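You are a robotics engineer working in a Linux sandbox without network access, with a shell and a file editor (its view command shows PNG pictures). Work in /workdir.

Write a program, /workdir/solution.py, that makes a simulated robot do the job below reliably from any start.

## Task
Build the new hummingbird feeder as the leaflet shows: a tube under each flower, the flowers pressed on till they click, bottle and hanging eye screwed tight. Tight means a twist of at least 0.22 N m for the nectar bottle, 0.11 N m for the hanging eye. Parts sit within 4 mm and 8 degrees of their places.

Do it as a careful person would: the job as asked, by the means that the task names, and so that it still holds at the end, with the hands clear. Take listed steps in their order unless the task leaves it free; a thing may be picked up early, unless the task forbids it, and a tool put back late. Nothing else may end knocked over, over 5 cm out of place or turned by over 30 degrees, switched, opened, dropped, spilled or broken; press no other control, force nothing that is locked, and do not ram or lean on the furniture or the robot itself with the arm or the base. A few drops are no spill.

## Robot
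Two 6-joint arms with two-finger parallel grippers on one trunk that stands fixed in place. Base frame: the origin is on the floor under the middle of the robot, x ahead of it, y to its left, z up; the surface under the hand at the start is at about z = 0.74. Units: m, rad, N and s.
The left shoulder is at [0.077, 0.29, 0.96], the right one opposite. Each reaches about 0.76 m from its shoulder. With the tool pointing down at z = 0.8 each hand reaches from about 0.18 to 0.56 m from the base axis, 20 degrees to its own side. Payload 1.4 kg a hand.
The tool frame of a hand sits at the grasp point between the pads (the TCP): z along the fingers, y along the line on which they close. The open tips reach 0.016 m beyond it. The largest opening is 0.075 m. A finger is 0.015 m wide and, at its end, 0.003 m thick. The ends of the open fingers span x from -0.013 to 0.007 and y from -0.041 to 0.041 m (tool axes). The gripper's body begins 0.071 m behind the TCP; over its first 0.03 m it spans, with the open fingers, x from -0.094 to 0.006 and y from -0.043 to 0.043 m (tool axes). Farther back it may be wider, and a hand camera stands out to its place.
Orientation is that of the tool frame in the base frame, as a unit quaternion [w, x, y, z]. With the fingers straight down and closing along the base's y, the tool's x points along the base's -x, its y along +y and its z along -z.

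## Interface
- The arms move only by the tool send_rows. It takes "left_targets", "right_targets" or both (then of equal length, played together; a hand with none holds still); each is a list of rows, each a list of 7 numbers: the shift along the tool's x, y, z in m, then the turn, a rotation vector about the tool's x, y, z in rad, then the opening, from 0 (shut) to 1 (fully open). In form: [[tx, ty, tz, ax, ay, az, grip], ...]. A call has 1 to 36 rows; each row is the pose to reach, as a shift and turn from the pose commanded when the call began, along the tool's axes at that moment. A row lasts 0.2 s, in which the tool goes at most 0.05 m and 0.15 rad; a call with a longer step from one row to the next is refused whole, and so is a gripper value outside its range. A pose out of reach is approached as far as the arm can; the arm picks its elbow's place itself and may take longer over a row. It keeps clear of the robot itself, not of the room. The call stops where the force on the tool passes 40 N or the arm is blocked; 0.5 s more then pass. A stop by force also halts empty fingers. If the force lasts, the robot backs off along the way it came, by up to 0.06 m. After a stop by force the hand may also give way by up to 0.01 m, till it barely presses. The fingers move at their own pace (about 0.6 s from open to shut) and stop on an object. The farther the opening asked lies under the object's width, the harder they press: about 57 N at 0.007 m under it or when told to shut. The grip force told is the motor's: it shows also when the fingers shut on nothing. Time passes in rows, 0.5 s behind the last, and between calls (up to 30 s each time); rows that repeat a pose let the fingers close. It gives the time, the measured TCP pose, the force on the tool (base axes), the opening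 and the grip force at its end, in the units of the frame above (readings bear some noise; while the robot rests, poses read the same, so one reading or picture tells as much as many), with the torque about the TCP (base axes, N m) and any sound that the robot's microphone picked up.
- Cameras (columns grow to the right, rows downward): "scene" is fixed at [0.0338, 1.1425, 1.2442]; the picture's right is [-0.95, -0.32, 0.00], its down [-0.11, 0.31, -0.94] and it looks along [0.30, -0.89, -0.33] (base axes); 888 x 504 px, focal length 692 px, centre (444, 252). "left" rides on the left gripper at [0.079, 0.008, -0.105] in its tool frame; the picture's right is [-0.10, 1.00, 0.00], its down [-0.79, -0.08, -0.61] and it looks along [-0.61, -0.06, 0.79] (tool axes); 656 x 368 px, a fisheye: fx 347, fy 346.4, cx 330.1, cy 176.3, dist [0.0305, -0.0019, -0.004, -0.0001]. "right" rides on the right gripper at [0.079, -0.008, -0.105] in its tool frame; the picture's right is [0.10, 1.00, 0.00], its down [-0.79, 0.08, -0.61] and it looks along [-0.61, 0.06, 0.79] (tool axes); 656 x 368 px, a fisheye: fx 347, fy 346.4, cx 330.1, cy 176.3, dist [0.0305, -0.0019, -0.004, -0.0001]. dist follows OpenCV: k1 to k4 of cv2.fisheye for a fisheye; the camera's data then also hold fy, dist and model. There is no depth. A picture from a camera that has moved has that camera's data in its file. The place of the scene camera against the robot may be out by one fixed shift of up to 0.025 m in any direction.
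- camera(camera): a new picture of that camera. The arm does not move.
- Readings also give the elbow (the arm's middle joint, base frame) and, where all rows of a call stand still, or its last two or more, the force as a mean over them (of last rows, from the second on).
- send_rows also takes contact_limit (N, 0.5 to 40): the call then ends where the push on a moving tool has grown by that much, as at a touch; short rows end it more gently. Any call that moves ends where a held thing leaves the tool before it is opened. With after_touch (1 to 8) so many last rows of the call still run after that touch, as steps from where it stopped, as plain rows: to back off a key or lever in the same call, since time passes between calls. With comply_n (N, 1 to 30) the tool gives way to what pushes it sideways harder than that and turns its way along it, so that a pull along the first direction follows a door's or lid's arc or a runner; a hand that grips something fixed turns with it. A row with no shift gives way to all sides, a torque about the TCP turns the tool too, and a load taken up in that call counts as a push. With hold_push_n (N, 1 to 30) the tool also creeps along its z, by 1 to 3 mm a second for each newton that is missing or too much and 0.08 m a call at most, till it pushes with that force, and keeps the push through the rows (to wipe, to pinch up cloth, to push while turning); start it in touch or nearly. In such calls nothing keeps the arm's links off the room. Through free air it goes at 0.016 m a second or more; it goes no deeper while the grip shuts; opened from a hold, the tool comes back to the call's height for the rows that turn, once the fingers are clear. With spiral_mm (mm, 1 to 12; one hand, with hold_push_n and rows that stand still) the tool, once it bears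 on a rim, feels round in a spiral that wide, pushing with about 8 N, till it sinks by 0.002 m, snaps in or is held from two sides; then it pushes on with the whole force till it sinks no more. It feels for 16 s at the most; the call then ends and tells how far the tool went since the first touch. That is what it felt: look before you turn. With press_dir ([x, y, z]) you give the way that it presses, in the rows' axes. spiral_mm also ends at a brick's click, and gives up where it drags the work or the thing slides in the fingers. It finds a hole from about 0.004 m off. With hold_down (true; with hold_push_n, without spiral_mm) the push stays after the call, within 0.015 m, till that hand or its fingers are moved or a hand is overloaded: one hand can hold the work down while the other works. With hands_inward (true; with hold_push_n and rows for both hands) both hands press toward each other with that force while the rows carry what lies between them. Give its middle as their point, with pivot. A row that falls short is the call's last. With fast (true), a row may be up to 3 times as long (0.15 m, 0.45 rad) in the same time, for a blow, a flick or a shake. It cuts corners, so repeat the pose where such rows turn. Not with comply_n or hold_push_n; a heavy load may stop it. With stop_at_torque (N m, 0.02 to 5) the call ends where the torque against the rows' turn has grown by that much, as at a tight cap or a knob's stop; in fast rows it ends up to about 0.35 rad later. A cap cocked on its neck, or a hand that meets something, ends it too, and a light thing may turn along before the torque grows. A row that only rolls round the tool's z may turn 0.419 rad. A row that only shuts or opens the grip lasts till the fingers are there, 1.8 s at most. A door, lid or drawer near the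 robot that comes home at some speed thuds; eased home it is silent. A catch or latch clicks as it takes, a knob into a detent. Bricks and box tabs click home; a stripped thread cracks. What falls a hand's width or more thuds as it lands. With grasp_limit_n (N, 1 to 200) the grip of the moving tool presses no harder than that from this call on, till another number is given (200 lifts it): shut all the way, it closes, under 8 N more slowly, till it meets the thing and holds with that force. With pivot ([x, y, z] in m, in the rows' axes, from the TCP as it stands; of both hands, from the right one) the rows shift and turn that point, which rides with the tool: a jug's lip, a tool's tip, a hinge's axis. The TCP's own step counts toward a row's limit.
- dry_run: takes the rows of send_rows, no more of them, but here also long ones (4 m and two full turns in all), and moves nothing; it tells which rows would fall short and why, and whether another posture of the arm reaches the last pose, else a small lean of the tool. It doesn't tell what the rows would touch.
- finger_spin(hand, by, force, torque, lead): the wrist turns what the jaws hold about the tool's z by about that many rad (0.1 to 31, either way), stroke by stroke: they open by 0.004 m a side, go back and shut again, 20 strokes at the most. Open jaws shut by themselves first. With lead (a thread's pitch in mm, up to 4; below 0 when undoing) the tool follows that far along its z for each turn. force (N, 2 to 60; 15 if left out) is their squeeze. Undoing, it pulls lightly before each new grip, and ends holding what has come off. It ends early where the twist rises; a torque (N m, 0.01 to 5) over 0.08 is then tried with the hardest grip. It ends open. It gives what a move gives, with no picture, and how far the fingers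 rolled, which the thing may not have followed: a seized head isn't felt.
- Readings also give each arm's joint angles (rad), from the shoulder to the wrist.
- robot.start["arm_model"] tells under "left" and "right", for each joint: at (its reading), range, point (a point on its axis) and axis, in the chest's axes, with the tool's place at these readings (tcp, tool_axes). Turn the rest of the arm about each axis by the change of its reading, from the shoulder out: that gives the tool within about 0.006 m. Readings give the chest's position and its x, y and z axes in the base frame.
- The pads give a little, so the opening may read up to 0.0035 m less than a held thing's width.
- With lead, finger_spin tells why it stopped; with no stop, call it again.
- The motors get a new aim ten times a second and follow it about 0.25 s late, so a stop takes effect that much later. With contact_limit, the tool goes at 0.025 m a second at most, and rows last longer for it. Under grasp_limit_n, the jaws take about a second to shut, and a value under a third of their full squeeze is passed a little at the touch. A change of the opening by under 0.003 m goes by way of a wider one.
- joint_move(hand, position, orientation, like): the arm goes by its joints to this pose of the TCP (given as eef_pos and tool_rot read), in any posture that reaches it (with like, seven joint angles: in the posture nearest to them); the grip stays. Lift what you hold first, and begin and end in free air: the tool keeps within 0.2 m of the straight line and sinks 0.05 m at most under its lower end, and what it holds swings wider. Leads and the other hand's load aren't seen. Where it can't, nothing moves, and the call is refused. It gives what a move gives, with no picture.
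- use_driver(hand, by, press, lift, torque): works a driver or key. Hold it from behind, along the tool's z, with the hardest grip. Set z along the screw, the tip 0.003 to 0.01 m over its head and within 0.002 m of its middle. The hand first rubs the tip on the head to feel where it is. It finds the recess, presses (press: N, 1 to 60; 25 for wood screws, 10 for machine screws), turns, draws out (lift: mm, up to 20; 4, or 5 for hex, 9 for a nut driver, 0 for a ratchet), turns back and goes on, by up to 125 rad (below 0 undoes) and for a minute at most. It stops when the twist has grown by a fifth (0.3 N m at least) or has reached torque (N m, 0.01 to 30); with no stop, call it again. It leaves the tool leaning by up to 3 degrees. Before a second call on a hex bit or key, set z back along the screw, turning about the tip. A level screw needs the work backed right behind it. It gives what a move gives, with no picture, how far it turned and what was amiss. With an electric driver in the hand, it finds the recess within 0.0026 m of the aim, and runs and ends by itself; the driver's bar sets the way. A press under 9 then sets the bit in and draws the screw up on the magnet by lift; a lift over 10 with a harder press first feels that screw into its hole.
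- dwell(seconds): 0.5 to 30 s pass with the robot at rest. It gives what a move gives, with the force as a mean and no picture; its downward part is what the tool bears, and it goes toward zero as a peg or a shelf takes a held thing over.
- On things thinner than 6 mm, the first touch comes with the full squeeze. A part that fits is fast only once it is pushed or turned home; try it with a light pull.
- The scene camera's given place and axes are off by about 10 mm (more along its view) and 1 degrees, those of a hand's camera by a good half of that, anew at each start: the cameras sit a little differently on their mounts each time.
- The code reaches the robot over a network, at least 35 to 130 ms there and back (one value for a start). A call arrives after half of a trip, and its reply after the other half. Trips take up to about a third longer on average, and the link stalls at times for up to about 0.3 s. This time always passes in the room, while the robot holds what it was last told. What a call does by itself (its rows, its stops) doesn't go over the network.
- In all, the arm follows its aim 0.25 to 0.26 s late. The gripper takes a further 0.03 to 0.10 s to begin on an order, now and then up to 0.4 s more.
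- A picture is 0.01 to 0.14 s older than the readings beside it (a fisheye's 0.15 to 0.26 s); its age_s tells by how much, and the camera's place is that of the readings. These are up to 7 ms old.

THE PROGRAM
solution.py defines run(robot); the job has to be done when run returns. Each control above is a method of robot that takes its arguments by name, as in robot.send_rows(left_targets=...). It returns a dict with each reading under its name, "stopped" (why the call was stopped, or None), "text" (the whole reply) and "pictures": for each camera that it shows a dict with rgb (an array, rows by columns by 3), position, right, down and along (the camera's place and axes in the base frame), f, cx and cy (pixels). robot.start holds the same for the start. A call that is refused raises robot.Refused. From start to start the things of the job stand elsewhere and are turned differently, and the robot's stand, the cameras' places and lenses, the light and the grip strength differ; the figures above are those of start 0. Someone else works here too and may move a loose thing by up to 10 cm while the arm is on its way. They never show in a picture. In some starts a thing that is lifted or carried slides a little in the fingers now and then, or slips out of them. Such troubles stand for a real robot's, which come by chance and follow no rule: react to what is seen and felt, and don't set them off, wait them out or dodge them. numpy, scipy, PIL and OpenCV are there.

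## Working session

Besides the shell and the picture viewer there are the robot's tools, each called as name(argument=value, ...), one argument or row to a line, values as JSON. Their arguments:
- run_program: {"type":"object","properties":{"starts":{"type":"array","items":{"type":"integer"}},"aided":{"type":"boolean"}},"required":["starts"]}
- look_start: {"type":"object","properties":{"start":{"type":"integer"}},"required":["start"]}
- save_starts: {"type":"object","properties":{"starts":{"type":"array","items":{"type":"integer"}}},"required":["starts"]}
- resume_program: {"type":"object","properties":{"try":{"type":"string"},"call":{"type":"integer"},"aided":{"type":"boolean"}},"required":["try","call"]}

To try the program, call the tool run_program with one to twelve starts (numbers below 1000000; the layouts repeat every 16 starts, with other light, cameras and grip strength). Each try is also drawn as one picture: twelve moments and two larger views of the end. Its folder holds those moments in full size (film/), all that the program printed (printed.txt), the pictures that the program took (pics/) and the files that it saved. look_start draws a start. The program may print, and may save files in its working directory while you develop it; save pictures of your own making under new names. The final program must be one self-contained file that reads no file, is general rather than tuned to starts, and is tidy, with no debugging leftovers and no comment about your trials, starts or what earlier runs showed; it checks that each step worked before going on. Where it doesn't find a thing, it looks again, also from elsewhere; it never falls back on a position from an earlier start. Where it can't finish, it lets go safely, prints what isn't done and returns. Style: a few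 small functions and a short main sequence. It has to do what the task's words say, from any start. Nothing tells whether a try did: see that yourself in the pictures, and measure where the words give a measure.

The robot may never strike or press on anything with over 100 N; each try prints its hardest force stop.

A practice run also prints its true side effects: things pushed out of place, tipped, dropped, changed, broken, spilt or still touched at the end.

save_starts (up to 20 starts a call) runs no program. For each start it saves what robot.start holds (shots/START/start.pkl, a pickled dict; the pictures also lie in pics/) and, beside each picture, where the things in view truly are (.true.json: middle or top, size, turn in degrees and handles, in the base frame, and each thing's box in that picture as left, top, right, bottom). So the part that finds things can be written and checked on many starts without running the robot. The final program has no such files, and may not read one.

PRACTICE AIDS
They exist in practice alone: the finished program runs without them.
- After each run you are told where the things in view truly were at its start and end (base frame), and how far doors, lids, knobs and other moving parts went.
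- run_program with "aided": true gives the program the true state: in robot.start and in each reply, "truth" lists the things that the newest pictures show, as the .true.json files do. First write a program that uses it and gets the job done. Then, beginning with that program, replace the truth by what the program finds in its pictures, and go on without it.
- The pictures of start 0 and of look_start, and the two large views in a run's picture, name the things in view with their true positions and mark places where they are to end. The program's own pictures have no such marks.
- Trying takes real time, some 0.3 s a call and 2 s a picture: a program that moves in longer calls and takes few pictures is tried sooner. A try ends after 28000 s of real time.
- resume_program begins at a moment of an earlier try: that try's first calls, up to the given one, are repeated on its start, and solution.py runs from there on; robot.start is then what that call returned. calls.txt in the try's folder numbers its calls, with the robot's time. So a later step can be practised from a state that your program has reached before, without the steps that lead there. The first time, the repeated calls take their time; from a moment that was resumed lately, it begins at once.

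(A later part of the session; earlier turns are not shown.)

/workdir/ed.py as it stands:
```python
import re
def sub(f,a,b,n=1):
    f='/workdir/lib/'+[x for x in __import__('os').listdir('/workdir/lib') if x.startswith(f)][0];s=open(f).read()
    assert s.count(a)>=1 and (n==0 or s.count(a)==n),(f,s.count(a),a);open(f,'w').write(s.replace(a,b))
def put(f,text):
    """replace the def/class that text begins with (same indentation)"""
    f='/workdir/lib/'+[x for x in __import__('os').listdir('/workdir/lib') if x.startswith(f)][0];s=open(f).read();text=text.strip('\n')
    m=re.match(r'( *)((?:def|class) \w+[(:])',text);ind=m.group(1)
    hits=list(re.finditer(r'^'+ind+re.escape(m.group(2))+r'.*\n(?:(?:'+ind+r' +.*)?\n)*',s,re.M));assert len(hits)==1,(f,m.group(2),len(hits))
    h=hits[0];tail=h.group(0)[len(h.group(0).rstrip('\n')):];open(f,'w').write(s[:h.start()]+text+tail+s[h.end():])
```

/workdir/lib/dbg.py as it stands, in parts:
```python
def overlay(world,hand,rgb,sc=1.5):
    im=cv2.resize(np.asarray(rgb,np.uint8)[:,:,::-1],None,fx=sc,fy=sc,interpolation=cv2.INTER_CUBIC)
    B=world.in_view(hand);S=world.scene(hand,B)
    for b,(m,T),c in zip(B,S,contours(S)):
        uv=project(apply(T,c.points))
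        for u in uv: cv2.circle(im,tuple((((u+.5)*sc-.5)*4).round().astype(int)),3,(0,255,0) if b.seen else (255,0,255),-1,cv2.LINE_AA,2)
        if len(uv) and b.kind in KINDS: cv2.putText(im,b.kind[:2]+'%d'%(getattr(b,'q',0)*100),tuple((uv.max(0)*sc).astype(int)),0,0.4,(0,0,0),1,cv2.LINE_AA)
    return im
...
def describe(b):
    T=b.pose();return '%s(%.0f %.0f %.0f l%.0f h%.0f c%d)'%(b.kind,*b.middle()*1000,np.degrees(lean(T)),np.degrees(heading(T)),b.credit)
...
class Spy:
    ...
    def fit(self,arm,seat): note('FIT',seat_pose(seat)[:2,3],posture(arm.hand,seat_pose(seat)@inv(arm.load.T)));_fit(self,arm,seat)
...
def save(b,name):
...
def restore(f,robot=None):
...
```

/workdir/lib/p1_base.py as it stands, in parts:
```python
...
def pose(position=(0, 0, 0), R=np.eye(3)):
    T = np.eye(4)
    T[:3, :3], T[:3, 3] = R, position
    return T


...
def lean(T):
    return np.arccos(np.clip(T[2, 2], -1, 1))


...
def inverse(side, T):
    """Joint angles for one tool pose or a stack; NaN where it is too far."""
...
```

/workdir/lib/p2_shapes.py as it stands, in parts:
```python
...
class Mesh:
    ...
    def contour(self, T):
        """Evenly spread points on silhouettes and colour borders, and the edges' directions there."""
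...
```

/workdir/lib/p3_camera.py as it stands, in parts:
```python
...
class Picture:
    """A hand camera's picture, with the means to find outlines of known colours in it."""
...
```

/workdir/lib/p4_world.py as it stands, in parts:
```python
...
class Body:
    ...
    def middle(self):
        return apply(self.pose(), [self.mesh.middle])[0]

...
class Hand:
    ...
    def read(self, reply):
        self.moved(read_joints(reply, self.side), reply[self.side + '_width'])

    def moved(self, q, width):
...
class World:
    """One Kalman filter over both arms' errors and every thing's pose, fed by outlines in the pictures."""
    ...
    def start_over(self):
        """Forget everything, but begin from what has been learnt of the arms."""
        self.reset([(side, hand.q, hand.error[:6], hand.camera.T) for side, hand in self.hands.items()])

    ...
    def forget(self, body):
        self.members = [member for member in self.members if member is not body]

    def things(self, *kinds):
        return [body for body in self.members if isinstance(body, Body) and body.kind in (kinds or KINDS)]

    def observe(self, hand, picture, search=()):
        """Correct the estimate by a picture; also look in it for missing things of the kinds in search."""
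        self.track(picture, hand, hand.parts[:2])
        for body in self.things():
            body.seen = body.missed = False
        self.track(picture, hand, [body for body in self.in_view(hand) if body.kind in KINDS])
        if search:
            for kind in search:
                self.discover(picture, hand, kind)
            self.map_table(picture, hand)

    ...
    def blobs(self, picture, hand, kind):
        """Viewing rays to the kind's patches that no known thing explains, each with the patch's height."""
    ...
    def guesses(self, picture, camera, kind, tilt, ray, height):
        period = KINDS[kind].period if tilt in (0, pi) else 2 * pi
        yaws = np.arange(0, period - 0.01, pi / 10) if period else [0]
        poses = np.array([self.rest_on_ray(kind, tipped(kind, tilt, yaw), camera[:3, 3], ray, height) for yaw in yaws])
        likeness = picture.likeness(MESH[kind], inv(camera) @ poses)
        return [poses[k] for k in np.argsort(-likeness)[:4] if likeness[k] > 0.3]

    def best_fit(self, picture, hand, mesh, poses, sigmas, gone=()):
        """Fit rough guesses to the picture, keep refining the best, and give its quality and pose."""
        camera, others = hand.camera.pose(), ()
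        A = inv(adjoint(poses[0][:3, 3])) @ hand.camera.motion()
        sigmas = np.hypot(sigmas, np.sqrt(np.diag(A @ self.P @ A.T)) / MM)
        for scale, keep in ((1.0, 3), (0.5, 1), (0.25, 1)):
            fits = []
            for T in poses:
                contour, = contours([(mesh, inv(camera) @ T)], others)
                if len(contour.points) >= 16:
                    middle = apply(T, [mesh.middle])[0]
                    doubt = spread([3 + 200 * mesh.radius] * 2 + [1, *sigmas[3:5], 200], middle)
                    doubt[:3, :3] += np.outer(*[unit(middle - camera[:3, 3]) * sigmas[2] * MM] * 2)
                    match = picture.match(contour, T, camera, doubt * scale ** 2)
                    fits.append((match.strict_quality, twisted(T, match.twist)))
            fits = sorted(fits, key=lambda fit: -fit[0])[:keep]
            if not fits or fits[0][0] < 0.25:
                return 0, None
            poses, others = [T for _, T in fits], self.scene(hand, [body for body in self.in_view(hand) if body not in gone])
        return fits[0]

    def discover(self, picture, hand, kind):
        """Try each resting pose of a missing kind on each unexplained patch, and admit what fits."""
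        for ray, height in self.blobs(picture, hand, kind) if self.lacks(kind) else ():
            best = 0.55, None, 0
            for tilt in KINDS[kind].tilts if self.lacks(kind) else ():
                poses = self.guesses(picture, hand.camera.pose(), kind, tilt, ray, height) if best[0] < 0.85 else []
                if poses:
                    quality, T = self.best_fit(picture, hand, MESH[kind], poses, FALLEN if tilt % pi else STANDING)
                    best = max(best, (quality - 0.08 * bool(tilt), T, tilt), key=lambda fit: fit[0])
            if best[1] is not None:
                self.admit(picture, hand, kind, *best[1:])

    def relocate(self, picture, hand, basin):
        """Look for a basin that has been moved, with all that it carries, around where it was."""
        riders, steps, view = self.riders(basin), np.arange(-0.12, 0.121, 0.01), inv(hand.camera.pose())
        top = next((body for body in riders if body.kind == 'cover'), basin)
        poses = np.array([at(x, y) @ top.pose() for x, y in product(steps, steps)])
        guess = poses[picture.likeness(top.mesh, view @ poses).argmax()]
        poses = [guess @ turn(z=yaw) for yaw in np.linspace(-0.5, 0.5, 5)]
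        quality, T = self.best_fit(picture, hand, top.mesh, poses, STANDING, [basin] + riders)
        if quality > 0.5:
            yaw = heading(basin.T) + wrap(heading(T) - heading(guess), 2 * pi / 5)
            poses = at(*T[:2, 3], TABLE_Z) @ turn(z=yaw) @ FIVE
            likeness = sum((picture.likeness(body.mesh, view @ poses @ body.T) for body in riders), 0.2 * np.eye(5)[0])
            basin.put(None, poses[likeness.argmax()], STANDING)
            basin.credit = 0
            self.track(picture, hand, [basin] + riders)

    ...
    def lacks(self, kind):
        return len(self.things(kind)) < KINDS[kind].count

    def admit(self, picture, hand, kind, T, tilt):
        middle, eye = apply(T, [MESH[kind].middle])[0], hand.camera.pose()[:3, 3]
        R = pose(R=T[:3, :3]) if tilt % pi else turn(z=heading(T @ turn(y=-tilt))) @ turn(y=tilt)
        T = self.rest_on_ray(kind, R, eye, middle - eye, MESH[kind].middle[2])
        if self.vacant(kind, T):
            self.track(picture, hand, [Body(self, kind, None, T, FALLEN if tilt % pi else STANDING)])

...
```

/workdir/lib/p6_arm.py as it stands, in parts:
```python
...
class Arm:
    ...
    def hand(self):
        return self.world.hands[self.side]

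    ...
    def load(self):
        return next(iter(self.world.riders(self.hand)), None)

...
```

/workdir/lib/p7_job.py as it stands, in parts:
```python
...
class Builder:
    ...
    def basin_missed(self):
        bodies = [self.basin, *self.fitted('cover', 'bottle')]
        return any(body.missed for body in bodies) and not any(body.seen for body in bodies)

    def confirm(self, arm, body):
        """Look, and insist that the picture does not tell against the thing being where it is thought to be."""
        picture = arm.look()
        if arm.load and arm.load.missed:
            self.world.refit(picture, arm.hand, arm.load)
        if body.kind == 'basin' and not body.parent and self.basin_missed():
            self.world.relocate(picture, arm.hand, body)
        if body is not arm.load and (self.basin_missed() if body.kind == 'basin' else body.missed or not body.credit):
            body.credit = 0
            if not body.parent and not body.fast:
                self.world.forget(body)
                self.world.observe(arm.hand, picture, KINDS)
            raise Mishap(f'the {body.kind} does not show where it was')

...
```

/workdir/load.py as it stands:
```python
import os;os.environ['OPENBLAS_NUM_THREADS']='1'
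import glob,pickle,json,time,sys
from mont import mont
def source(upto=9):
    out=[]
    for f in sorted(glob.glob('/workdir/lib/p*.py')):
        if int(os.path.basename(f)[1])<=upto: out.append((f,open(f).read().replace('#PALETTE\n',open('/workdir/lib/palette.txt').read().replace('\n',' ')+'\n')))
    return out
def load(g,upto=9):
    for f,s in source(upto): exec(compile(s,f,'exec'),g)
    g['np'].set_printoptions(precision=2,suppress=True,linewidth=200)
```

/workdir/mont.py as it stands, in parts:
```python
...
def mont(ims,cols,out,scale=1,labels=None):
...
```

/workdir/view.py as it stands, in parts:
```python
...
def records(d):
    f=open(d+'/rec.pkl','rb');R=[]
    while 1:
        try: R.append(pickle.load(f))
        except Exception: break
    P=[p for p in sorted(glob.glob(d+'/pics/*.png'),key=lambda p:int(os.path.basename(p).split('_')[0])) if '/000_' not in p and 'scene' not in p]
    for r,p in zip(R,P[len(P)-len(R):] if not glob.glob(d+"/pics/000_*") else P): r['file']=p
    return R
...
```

```bash
cd /workdir && cat fake.py d2.py; cat tab.py; cat mv.py; nproc; ls runs | tail -30
```

```text
# offline logic test: ideal robot, everything seen where it is thought to be.  fake.py STATE kinds...
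from load import *
load(globals());exec(open('lib/dbg.py').read())
os.makedirs('/tmp/fk',exist_ok=True);os.chdir('/tmp/fk');G.log=sys.stdout
def checkpoint(*a): pass
_note=note
def note(*a):
    if not a[0].startswith('  ') or os.environ.get('V'): _note(*a)
def send(self,C,opening=None,**o):
    G.calls+=1;G.t=time.process_time();assert np.isfinite(C).all()
    if opening is not None: self.opening=opening
    n=sys._getframe(1);name=n.f_code.co_name;h=self.hand;q=h.q;w=self.opening;r={'stopped':None,self.side+'_ft_torque':[0,0,0]}
    if name=='follow':
        P=n.f_locals['path'];q=P[-1]
        if slack(P).min()<0: _note('limit',sys._getframe(2).f_code.co_name,sys._getframe(3).f_code.co_name)
        g=min(hand_gap(forward(h.side,p),h.width,ROBOT) for p in P)
        if g<0.012: _note('SELF',g,sys._getframe(2).f_code.co_name,sys._getframe(3).f_code.co_name)
        if n.f_locals['twist']: r[self.side+'_ft_torque'][2]=1
        if n.f_locals['push']>5: self.heard+='snap'
        if o:
            b=self.load;b.turned=getattr(b,'turned',0)+abs(P[-1,5]-P[0,5]);r['stopped']=b.turned>19 and 'torque'
    if name=='shake': q=q+np.r_[0,0,0,n.f_locals['change']]
    if w==0: w=G.w
    self.command=q+self.sag;h.moved(q,w);return r
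def look(self,search=()):
    for b in self.world.things(): b.seen=True;b.q=b.quality=1;b.credit=2
_g=Builder.grasp
def grasp(self,arm,plan,d): G.w=plan.grasp.width;_g(self,arm,plan,d)
Arm.send,Arm.look,Builder.grasp=send,look,grasp
Arm.rest=World.observe=World.probe=World.discover=lambda *a:None
class Rb:
    class Refused(Exception): pass
if __name__=='__main__':
    b=restore(sys.argv[1],Rb);build(b,sys.argv[2:] or PLACES)
from fake import *
def top(b):
    w=b.world;im=np.dstack([w.bare*90+60]*3).astype(np.uint8);S=2
    U=unknown_dots(w);c=((U[:,:2]-MAP_CORNER)/CELL).round().astype(int)
    for (i,j),z in zip(c,U[:,2]): im[i,j:j+3]=(0,0,min(255,100+(z-.74)*1500))
    im=cv2.resize(im,None,fx=S,fy=S,interpolation=cv2.INTER_NEAREST)
    col=dict(basin=(255,255,255),cover=(60,60,255),tube=(255,0,255),flower=(0,255,255),perch=(0,200,0),ring=(0,0,0),bottle=(255,255,0),moat=(255,0,0),eye=(0,140,255))
    for x in sorted(w.things(),key=lambda x:x.kind not in WOODEN):
        c=((x.dots()[:,:2]-MAP_CORNER)/CELL*S).round().astype(int);im[c[:,0].clip(0,339),c[:,1].clip(0,639)]=col.get(x.kind,(100,170,220))
    return im[::-1,::-1][20:,40:-40].copy()
def why(b,kind):
    w=b.world
    for body in b.loose(kind):
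        if shoulder_distance(body.T[:2,3])<.6: continue
        print(describe(body),'r%.3f'%shoulder_distance(body.T[:2,3]));rows=[]
        for g in grasps(kind,body.T):
            for h in w.hands.values():
                a=awkwardness(h,g.T)
                if a<99:
                    gaps={x.kind:hand_gap(g.T,g.width+.013,x.dots()) for x in sorted(w.things(),key=lambda x:-norm(x.pose()[:2,3]-body.T[:2,3])) if x is not body};gaps['hill']=hand_gap(g.T,g.width+.013,unknown_dots(w));gaps['table']=apply(g.T,BODY_CORNERS)[:,2].min()-TABLE_Z
                    k=min(gaps,key=gaps.get);rows.append((gaps[k],k,h.side,np.degrees(g.tilt),a,h.joints_for(g.T)))
        for r in sorted(rows,key=lambda r:-r[0])[:3]: print('   %.3f %s %s %.0f %.1f'%r[:5],r[5])
if __name__=='__main__':
    ims=[]
    for s,k in ((35,'flower'),(36,'flower'),(42,'moat'),(34,'bottle')):
        b=restore('018_start%d/state*survey*'%s,Rb);ims.append(top(b));print(s);why(b,k)
    mont(ims,2,'/workdir/v/m.png',1,['35','36','42','34'])
import sys,glob,re,os
for kind in sys.argv[2:]:
  print(kind)
  for d in sorted(glob.glob('runs/%s_start*'%sys.argv[1])):
    out=[];cur=None
    for a in open(d+'/log.txt'):
        m=re.search(r'PICK (\w+).* (\w)\w+ tilt (-?\d+) w(\d+).*cost (\S+)',a)
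        if m:
            cur=None
            if m[1]==kind: cur=['%s%s%s/%s:'%(m[2],m[3],'W' if kind=='perch' and m[4]=='56' else '',m[5])];out.append(cur)
        elif cur:
            if re.search(r'down [1-9]',a): cur.append('d')
            if 'stirred' in a: cur.append('s')
            if 'MISHAP' in a: cur.append('!')
            if 'after' in a: cur.append('+')
    print(' ',d[-2:],' '.join(''.join(c) for c in out[:9]))
# mv.py cols scale [box] -- 45:87 45:r346 ...   (run prefix via RUN env, default 018)
from view import *
a=sys.argv;k=a.index('--');box=list(map(int,a[3:k])) or (0,0,656,330);ims=[];lab=[];C={}
for x in a[k+1:]:
    s,x=x.split(':');raw=x[0]=='r';x=x.lstrip('r')
    d=sorted(glob.glob('runs/%s_start%s'%(os.environ.get('RUN','018'),s)))[0]
    if d not in C: C[d]=records(d)
    R=C[d]
    sel=[r for r in R if int(x.split('-')[0])<=r['call']<=int(x.split('-')[1])] if '-' in x else [min(R,key=lambda r:abs(r['call']-int(x)))]
    ims+=[draw(r,float(a[2]),box,raw) for r in sel];lab+=['%s:%d%s'%(s,r['call'],r['side'][0]) for r in sel]
mont(ims,int(a[1]),'v/m.png',1,lab)
2
007_start27
007_start29
007_start31
008_start0
008_start19
009_start19
010_start21
011_start21
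012_start21
013_start21
014_start21
015_start21
016_start21
017_start21
018_start32
018_start33
018_start34
018_start35
018_start36
018_start38
018_start39
018_start40
018_start41
018_start42
018_start43
018_start45
019_start33
019_start40
020_start33
020_start45
```

```bash
cd /workdir && cat lay.py; ls shots/0 shots/0/pics; python - <<'E'
import json,glob,numpy as np
for s in range(16):
    T={}
    for f in glob.glob(f'shots/{s}/pics/*.true.json')+glob.glob(f'shots/{s}/*.true.json'):
        d=json.load(open(f))
        for t in (d if isinstance(d,list) else d.get('things',d)):
            T[t['name']]=t
    out=[]
    for n,t in T.items():
        c=np.array(t.get('centre',t.get('top')))
        r=min(np.hypot(c[0]-.06,c[1]-y) for y in(.3,-.3))
        if r>.62 and 'leaf' not in n and 'table' not in n: out.append('%s(%.0f,%.0f r%.0f)'%(n,c[0]*1000,c[1]*1000,r*1000))
    print(s,len(T),out)
E
```

```text
import json,glob,numpy as np
for s in range(16):
    T={}
    for f in glob.glob(f'shots/{s}/**/*.true.json',recursive=True):
        d=json.load(open(f))
        for t in (d if isinstance(d,list) else d.get('things',d.get('truth',[]))): T[t['name']+str(t['centre'])]=t
    out={}
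    for t in T.values():
        n=t['name'];c=np.array(t['centre']);r=min(np.hypot(c[0]-.06,c[1]-y) for y in (.3,-.3))
        k=next((k for k in ('basin','cover','tube','flower','perch','ring','bottle','moat','eye','leaflet') if k in n.lower()),None)
        if k and 'rack' not in n: out.setdefault(k,[]).append((r,c,t.get('tilt',0)))
    print(s,' '.join('%s(%d,%d r%d%s)'%(k[:3],*(np.mean([x[1] for x in v],0)[:2]*100).round(),round(100*max(x[0] for x in v)),' T%d'%max(x[2] for x in v) if max(x[2] for x in v)>10 else '') for k,v in sorted(out.items())))
shots/0:
pics
start.pkl

shots/0/pics:
000_left.json
000_left.png
000_left.true.json
000_right.json
000_right.png
000_right.true.json
000_scene.json
000_scene.png
000_scene.true.json
0 7 ['feeder cover(691,164 r645)']
1 7 []
2 7 []
3 7 ['feeder flower(693,88 r668)']
4 7 ['seal ring(702,351 r644)', 'ant moat(768,203 r715)', 'feeder flower(755,-449 r711)']
5 7 ['ant moat(705,155 r661)']
6 7 ['feeder cover(710,386 r656)']
7 7 []
8 7 []
9 7 []
10 7 ['seal ring(693,355 r635)', 'ant moat(766,159 r720)']
11 7 []
12 7 []
13 7 []
14 7 []
15 7 ['ant moat(669,466 r631)']
```

```bash
cd /workdir && cat view.py; python - <<'E'
from view import *
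for s in (32,33,34,35,36,38,39,40,41,42,43,45):
    R=records(f'runs/018_start{s}');seen=set();out=[]
    tr={}
    for r in R[:14]:
        for t in r['truth'] or []:
            if 'rack' in t['name'] or 'board' in t['name']: tr[t['name']]=np.round(t['centre'][:2],2)
        for k,T,sn,i in r['B']:
            if k in('rack','board') and i not in seen: seen.add(i);out.append('%d:%s(%.2f %.2f)'%(r['call'],k,*T[:2,3]))
    print(s,out,tr)
E
```

```text
# view.py run cols scale [x0 y0 x1 y1] -- calls   (a-b ranges allowed; prefix r = raw)
from load import *
load(globals(),4);exec(open('lib/dbg.py').read())
def records(d):
    f=open(d+'/rec.pkl','rb');R=[]
    while 1:
        try: R.append(pickle.load(f))
        except Exception: break
    P=[p for p in sorted(glob.glob(d+'/pics/*.png'),key=lambda p:int(os.path.basename(p).split('_')[0])) if '/000_' not in p and 'scene' not in p]
    for r,p in zip(R,P[len(P)-len(R):] if not glob.glob(d+"/pics/000_*") else P): r['file']=p
    return R
def draw(r,sc,box,raw=False):
    im=cv2.resize(cv2.imread(r['file']),None,fx=sc,fy=sc,interpolation=cv2.INTER_CUBIC);S=[(MESH[k],inv(r['cam'])@T) for k,T,_,_ in r['B']]
    for b,q,(m,T),c in zip(r['B'],r['Q'],S,contours(S)) if not raw else ():
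        uv=project(apply(T,c.points))
        for u in uv: cv2.circle(im,tuple((((u+.5)*sc-.5)*4).round().astype(int)),2,(0,255,0) if b[2] else (255,0,255),-1,cv2.LINE_AA,2)
        if len(uv) and b[0] in KINDS: cv2.putText(im,b[0][:2]+'%d'%(q*100),tuple((uv[uv[:,0].argmax()]*sc).astype(int)),0,0.4,(0,0,0),1,cv2.LINE_AA)
    x0,y0,x1,y1=(int(v*sc) for v in box);return im[y0:y1,x0:x1]
if __name__=='__main__':
    a=sys.argv;k=a.index('--');d=sorted(glob.glob(f'runs/{a[1]}*'))[0];R=records(d);box=list(map(int,a[4:k])) or (0,0,656,330);ims=[];lab=[]
    for x in a[k+1:]:
        raw=x[0]=='r';x=x.lstrip('r')
        sel=[r for r in R if int(x.split('-')[0])<=r['call']<=int(x.split('-')[1])] if '-' in x else [min(R,key=lambda r:abs(r['call']-int(x)))]
        ims+=[draw(r,float(a[3]),box,raw) for r in sel];lab+=['%d%s'%(r['call'],r['side'][0]) for r in sel]
    mont(ims,int(a[2]),'v/m.png',1,lab)
32 ['22:rack(0.37 0.20)', '22:board(0.53 -0.31)'] {}
33 [] {}
34 [] {}
35 [] {}
36 ['23:board(0.62 -0.37)'] {}
38 [] {}
39 ['23:rack(0.37 0.20)', '23:board(0.52 -0.29)'] {}
40 [] {}
41 ['26:rack(0.29 -0.25)', '26:board(0.51 -0.21)', '28:rack(0.32 0.30)'] {}
42 [] {}
43 ['23:rack(0.27 0.15)', '23:board(0.47 -0.36)', '23:rack(0.30 -0.45)'] {}
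45 [] {}
```

```bash
cd /workdir && cat > sv.py <<'E'
# replay the survey offline: sv.py RUN start... -> runs/RUN_startN/state_0000_resurvey.pkl
from fake import *
os.chdir('/workdir')
import view
load(globals(),4);exec(open('lib/dbg.py').read().split('class G')[0])
def resurvey(d):
    R=view.records(d)[:10];rd=lambda f:cv2.imread(f)[:,:,::-1]
    shots=[(r['side'],r['q'],r['w'],Picture(rd(r['file']))) for r in R]
    b=restore(os.path.basename(d)+'/state*_survey*',Rb);old=b.world;w=World.__new__(World);w.hands=old.hands;w.start_over();b.world=w
    for a in b.arms.values(): a.world=w
    ims=[]
    for side,q,wd,p in shots:
        w.hands[side].moved(q,wd);w.observe(w.hands[side],p,KINDS);ims.append(overlay(w,w.hands[side],p.rgb,1))
    return b,ims
if __name__=='__main__':
  for s in sys.argv[2:]:
    d=f'/workdir/runs/{sys.argv[1]}_start{s}';b,ims=resurvey(d);w=b.world
    print(s,{k:len(w.things(k)) for k in KINDS if w.lacks(k)},*[describe(x) for x in w.things() if x.kind in WOODEN or lean(x.pose())>.2])
    mont(ims[:9] if not os.environ.get('L') else ims[1:],3,f'v/sv{s}.png',1,list(map(str,range(10))))
E
python sv.py 018 36 42
```

```text
36 {} rack(418 -441 749 l0 h175 c2) board(620 -375 745 l0 h-0 c2) rack(422 146 749 l0 h-0 c2) tube(338 -144 748 l88 h-79 c1)
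42 {} rack(367 -464 749 l0 h3 c2) board(570 -375 745 l0 h-0 c2) rack(371 145 749 l0 h-0 c2) tube(652 301 747 l79 h53 c1)
```

```bash
cd /workdir && ls runs/018_start36 runs/018_start36/pics | head -30; python - <<'E'
from fake import *
for s in (36,42):
    b=restore('018_start%d/state*survey*'%s,Rb);print(s,*[describe(x) for x in b.world.things('rack','board','tube')])
E
```

```text
runs/018_start36:
calls.txt
film
film.png
log.txt
moves.pkl
pics
printed.txt
rec.pkl
solution.py
state_0020_cover.pkl
state_0020_survey.pkl
state_0054_cover.pkl
state_0062_cover.pkl
state_0137_cover.pkl
state_0210_cover.pkl
state_0242_cover.pkl
state_0313_cover.pkl
state_0333_cover.pkl
state_0412_flower.pkl
state_0412_perch.pkl
state_0412_tube.pkl
state_0443_perch.pkl
state_0469_perch.pkl
state_0588_perch.pkl
state_0888_perch.pkl
state_1141_perch.pkl
state_1218_perch.pkl
state_1268_ring.pkl
state_1280_ring.pkl
36 rack(422 146 749 l0 h-0 c2) rack(284 113 749 l0 h1 c2) board(621 -374 745 l0 h180 c2) tube(352 167 756 l0 h1 c2) tube(340 -133 756 l0 h0 c2) tube(716 123 756 l0 h-0 c2) tube(655 -44 756 l0 h-1 c2) tube(720 263 756 l0 h0 c2)
42 rack(371 145 749 l0 h0 c2) board(223 -65 745 l0 h-0 c2) tube(325 -88 756 l0 h0 c2) tube(435 -0 756 l0 h-1 c2) tube(450 147 756 l0 h-2 c2) tube(655 -123 756 l0 h-1 c2) rack(365 -405 749 l0 h3 c1) tube(652 302 747 l79 h53 c1)
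```

View /workdir/v/sv36.png

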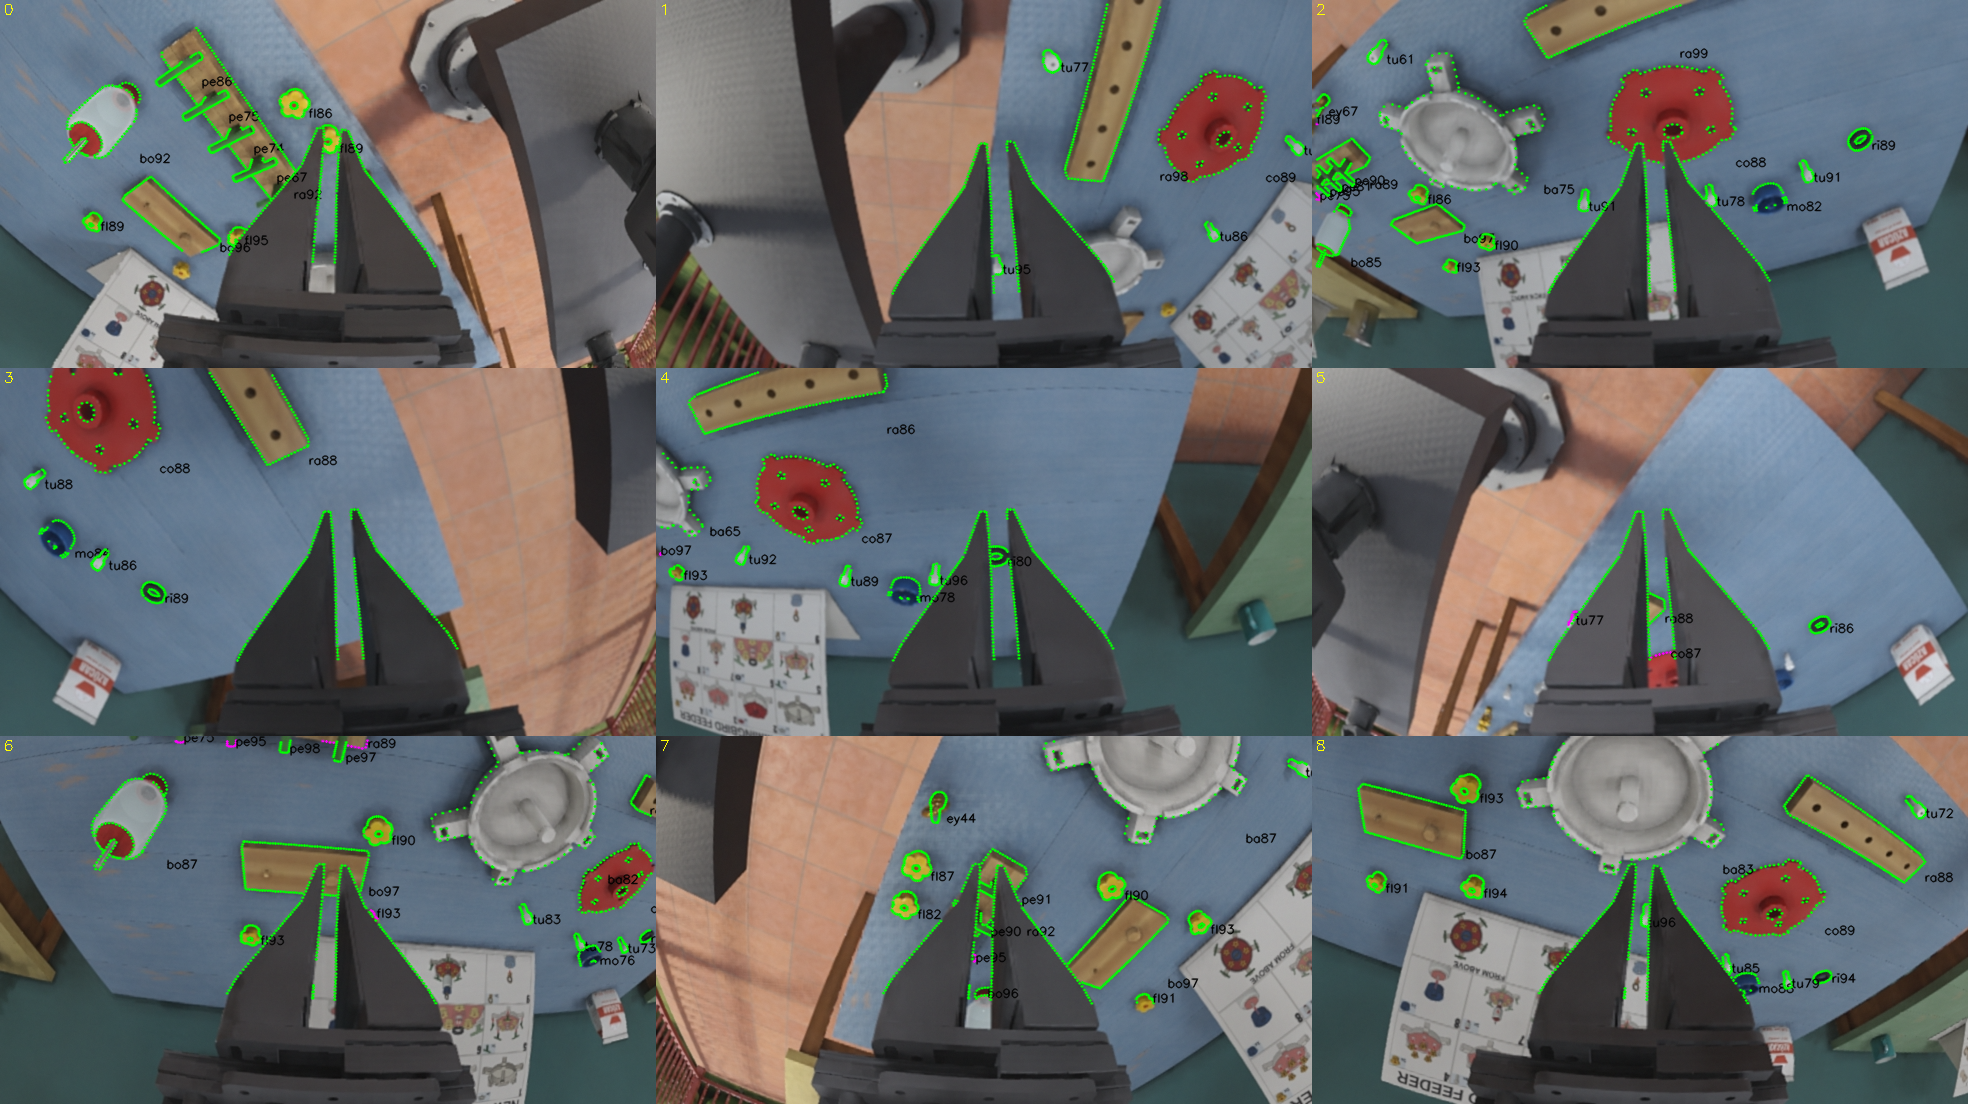

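```bash
cd /workdir && cat runs/018_start36/pics/000_left.json | head -c 700; python - <<'E'
from ed import *
put('p4','''
    def discover(self, picture, hand, kind):
        for ray, height in self.blobs(picture, hand, kind) if self.lacks(kind) else ():
            T, tilt = self.identify(picture, hand, kind, ray, height, 0.55) if self.lacks(kind) else (None, 0)
            if T is not None:
                self.admit(picture, hand, kind, T, tilt)

    def identify(self, picture, hand, kind, ray, height, least, gone=()):
        """Try each resting pose of a kind on a ray; gives the best one and its tilt if it fits that well."""
        best = least + 0.15 * (kind in WOODEN), None, 0
        for tilt in KINDS[kind].tilts:
            poses = self.guesses(picture, hand.camera.pose(), kind, tilt, ray, height) if best[0] < 0.85 else []
            if poses:
                quality, T = self.best_fit(picture, hand, MESH[kind], poses, FALLEN if tilt % pi else STANDING, gone)
                best = max(best, (quality - 0.08 * bool(tilt), T, tilt), key=lambda fit: fit[0])
        return best[1:]

    def reconsider(self, picture, hand, body):
        """From some sides a fallen part looks like a standing one: replace it if it fits better the other way."""
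        if body.seen and not body.parent and len(KINDS[body.kind].tilts) > 1 and body.quality < 0.7 + 0.2 * (lean(body.T) > 0.5):
            ray = body.middle() - hand.camera.pose()[:3, 3]
            T, tilt = self.identify(picture, hand, body.kind, ray, body.mesh.middle[2], body.quality, [body])
            if T is not None and abs(tilt - lean(body.T)) > 0.5:
                body.credit = 0
                self.forget(body)
                self.admit(picture, hand, body.kind, T, tilt)
''')
sub('p4','''        if search:
            for kind in search:''','''        if search:
            for body in self.things(*search):
                self.reconsider(picture, hand, body)
            for kind in search:''')
sub('p7','''        if body.kind == 'basin' and not body.parent and self.basin_missed():
            self.world.relocate(picture, arm.hand, body)
''','''        if body.kind == 'basin' and not body.parent and self.basin_missed():
            self.world.relocate(picture, arm.hand, body)
        self.world.reconsider(picture, arm.hand, body)
''')
E
cat > sv.py <<'E'
# replay the survey offline: sv.py RUN start... -> runs/RUN_startN/state_0020_resurvey.pkl
from fake import *
os.chdir('/workdir')
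import view
for f,s in source(4)[3:]: exec(compile(s,f,'exec'))
exec(open('lib/dbg.py').read().split('class G')[0])
_id=World.best_fit
def bf(self,p,h,mesh,*a):
    q,T=_id(self,p,h,mesh,*a)
    if os.environ.get('V') and q>.45 and mesh in (MESH['rack'],MESH['board']): print('  wood %.2f'%q,T[:2,3])
    return q,T
World.best_fit=bf
def resurvey(d):
    R=view.records(d)[:10];rd=lambda f:cv2.imread(f)[:,:,::-1];shots=[]
    for side in SHOULDER:
        j=json.load(open(d+f'/pics/000_{side}.json'));C=pose(j['position'],np.array([j['right'],j['down'],j['along']]).T)
        shots.append((side,inverse(side,C@inv(MOUNT[side])),.075,Picture(rd(d+f'/pics/000_{side}.png'))))
    shots+=[(r['side'],r['q'],r['w'],Picture(rd(r['file']))) for r in R]
    b=restore(os.path.basename(d)+'/state*_survey*',Rb);old=b.world;w=World.__new__(World);w.hands=old.hands;w.start_over();b.world=w
    for a in b.arms.values(): a.world=w
    ims=[]
    for side,q,wd,p in shots:
        w.hands[side].moved(q,wd);w.observe(w.hands[side],p,KINDS);ims.append(overlay(w,w.hands[side],p.rgb,1))
    os.chdir(d);save(b,'zsurvey');os.chdir('/workdir')
    return b,ims
if __name__=='__main__':
  for s in sys.argv[2:]:
    t=time.time();d=f'/workdir/runs/{sys.argv[1]}_start{s}';b,ims=resurvey(d);w=b.world
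    print(s,'%.0fs'%(time.time()-t),{k:len(w.things(k)) for k in KINDS if w.lacks(k)},*[describe(x) for x in w.things() if x.kind in WOODEN or lean(x.pose())>.2])
    mont(ims,3,f'v/sv{s}.png',1,list(map(str,range(12))))
E
V=1 python sv.py 018 36 42
```

```text
{"position": [0.235, 0.1209, 1.0671], "right": [0.1108, 0.9939, 0.0008], "down": [0.78, -0.0874, 0.6197], "along": [0.6159, -0.068, -0.7849], "f": 347.0, "cx": 330.1, "cy": 176.3, "fy": 346.4, "dist": [0.0305, -0.0019, -0.004, -0.0001], "model": "fisheye", "age_s": 0.192}  wood 0.96 [0.42 0.15]
  wood 0.72 [ 0.28 -0.02]
  wood 0.93 [ 0.62 -0.37]
36 5s {} rack(422 147 749 l0 h-0 c2) rack(279 -11 749 l0 h-0 c2) board(621 -374 745 l0 h-0 c2)
  wood 0.50 [ 0.23 -0.07]
  wood 0.81 [0.23 0.39]
  wood 0.95 [0.37 0.14]
  wood 0.68 [0.67 0.69]
  wood 0.98 [ 0.57 -0.38]
  wood 0.56 [0.23 0.13]
  wood 0.83 [ 0.36 -0.41]
42 5s {} rack(371 145 749 l0 h0 c2) board(571 -375 745 l0 h180 c2) rack(365 -405 749 l0 h3 c2) tube(651 301 747 l79 h53 c1)
```

```bash
cd /workdir && python - <<'E'
from ed import *
sub('p4',"least + 0.15 * (kind in WOODEN), None, 0","least, None, 0")
sub('p4',"if len(contour.points) >= 16:","if len(contour.points) >= 16 and norm(contour.normals.mean(0)) < 0.5:")
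E
V=1 python sv.py 018 36 42; grep -o '"name": "[^"]*tube[^}]*}' shots/10/pics/000_scene.true.json | cut -c1-200; python -c "
import cv2;im=cv2.imread('v/sv42.png');cv2.imwrite('v/m.png',im[:1104])"
```

```text
  wood 0.96 [0.42 0.15]
  wood 0.93 [ 0.62 -0.37]
  wood 0.56 [ 0.28 -0.02]
  wood 0.94 [ 0.42 -0.44]
36 5s {} rack(422 146 749 l0 h-0 c2) board(621 -374 745 l0 h-0 c2) rack(419 -441 749 l0 h-5 c2)
  wood 0.50 [ 0.23 -0.07]
  wood 0.95 [0.37 0.14]
  wood 0.73 [ 0.36 -0.41]
  wood 0.65 [0.68 0.69]
  wood 0.90 [ 0.57 -0.38]
42 4s {} rack(371 145 749 l0 h180 c2) rack(365 -405 749 l0 h3 c2) board(570 -375 745 l0 h-0 c2) tube(650 298 748 l76 h53 c1)
"name": "feed tube", "centre": [0.435, 0.0, 0.756], "size": [0.014, 0.014, 0.032], "yaw": 150.0, "tilt": 0, "foot_top_z": [0.74, 0.772], "box": [337, 279, 347, 300]}
"name": "feed tube", "centre": [0.45, 0.146, 0.756], "size": [0.014, 0.014, 0.032], "yaw": 67.0, "tilt": 0, "foot_top_z": [0.74, 0.772], "box": [300, 255, 309, 274]}
"name": "feed tube", "centre": [0.325, -0.088, 0.756], "size": [0.014, 0.014, 0.032], "yaw": 60.0, "tilt": 0, "foot_top_z": [0.74, 0.772], "box": [303, 312, 314, 336]}
"name": "feed tube", "centre": [0.655, -0.123, 0.756], "size": [0.014, 0.014, 0.032], "yaw": 14.0, "tilt": 0, "foot_top_z": [0.74, 0.772], "box": [492, 271, 501, 291]}
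"name": "feed tube", "centre": [0.638, 0.28, 0.756], "size": [0.014, 0.014, 0.032], "yaw": 87.0, "tilt": 0, "foot_top_z": [0.74, 0.772], "box": [350, 222, 357, 238]}
```

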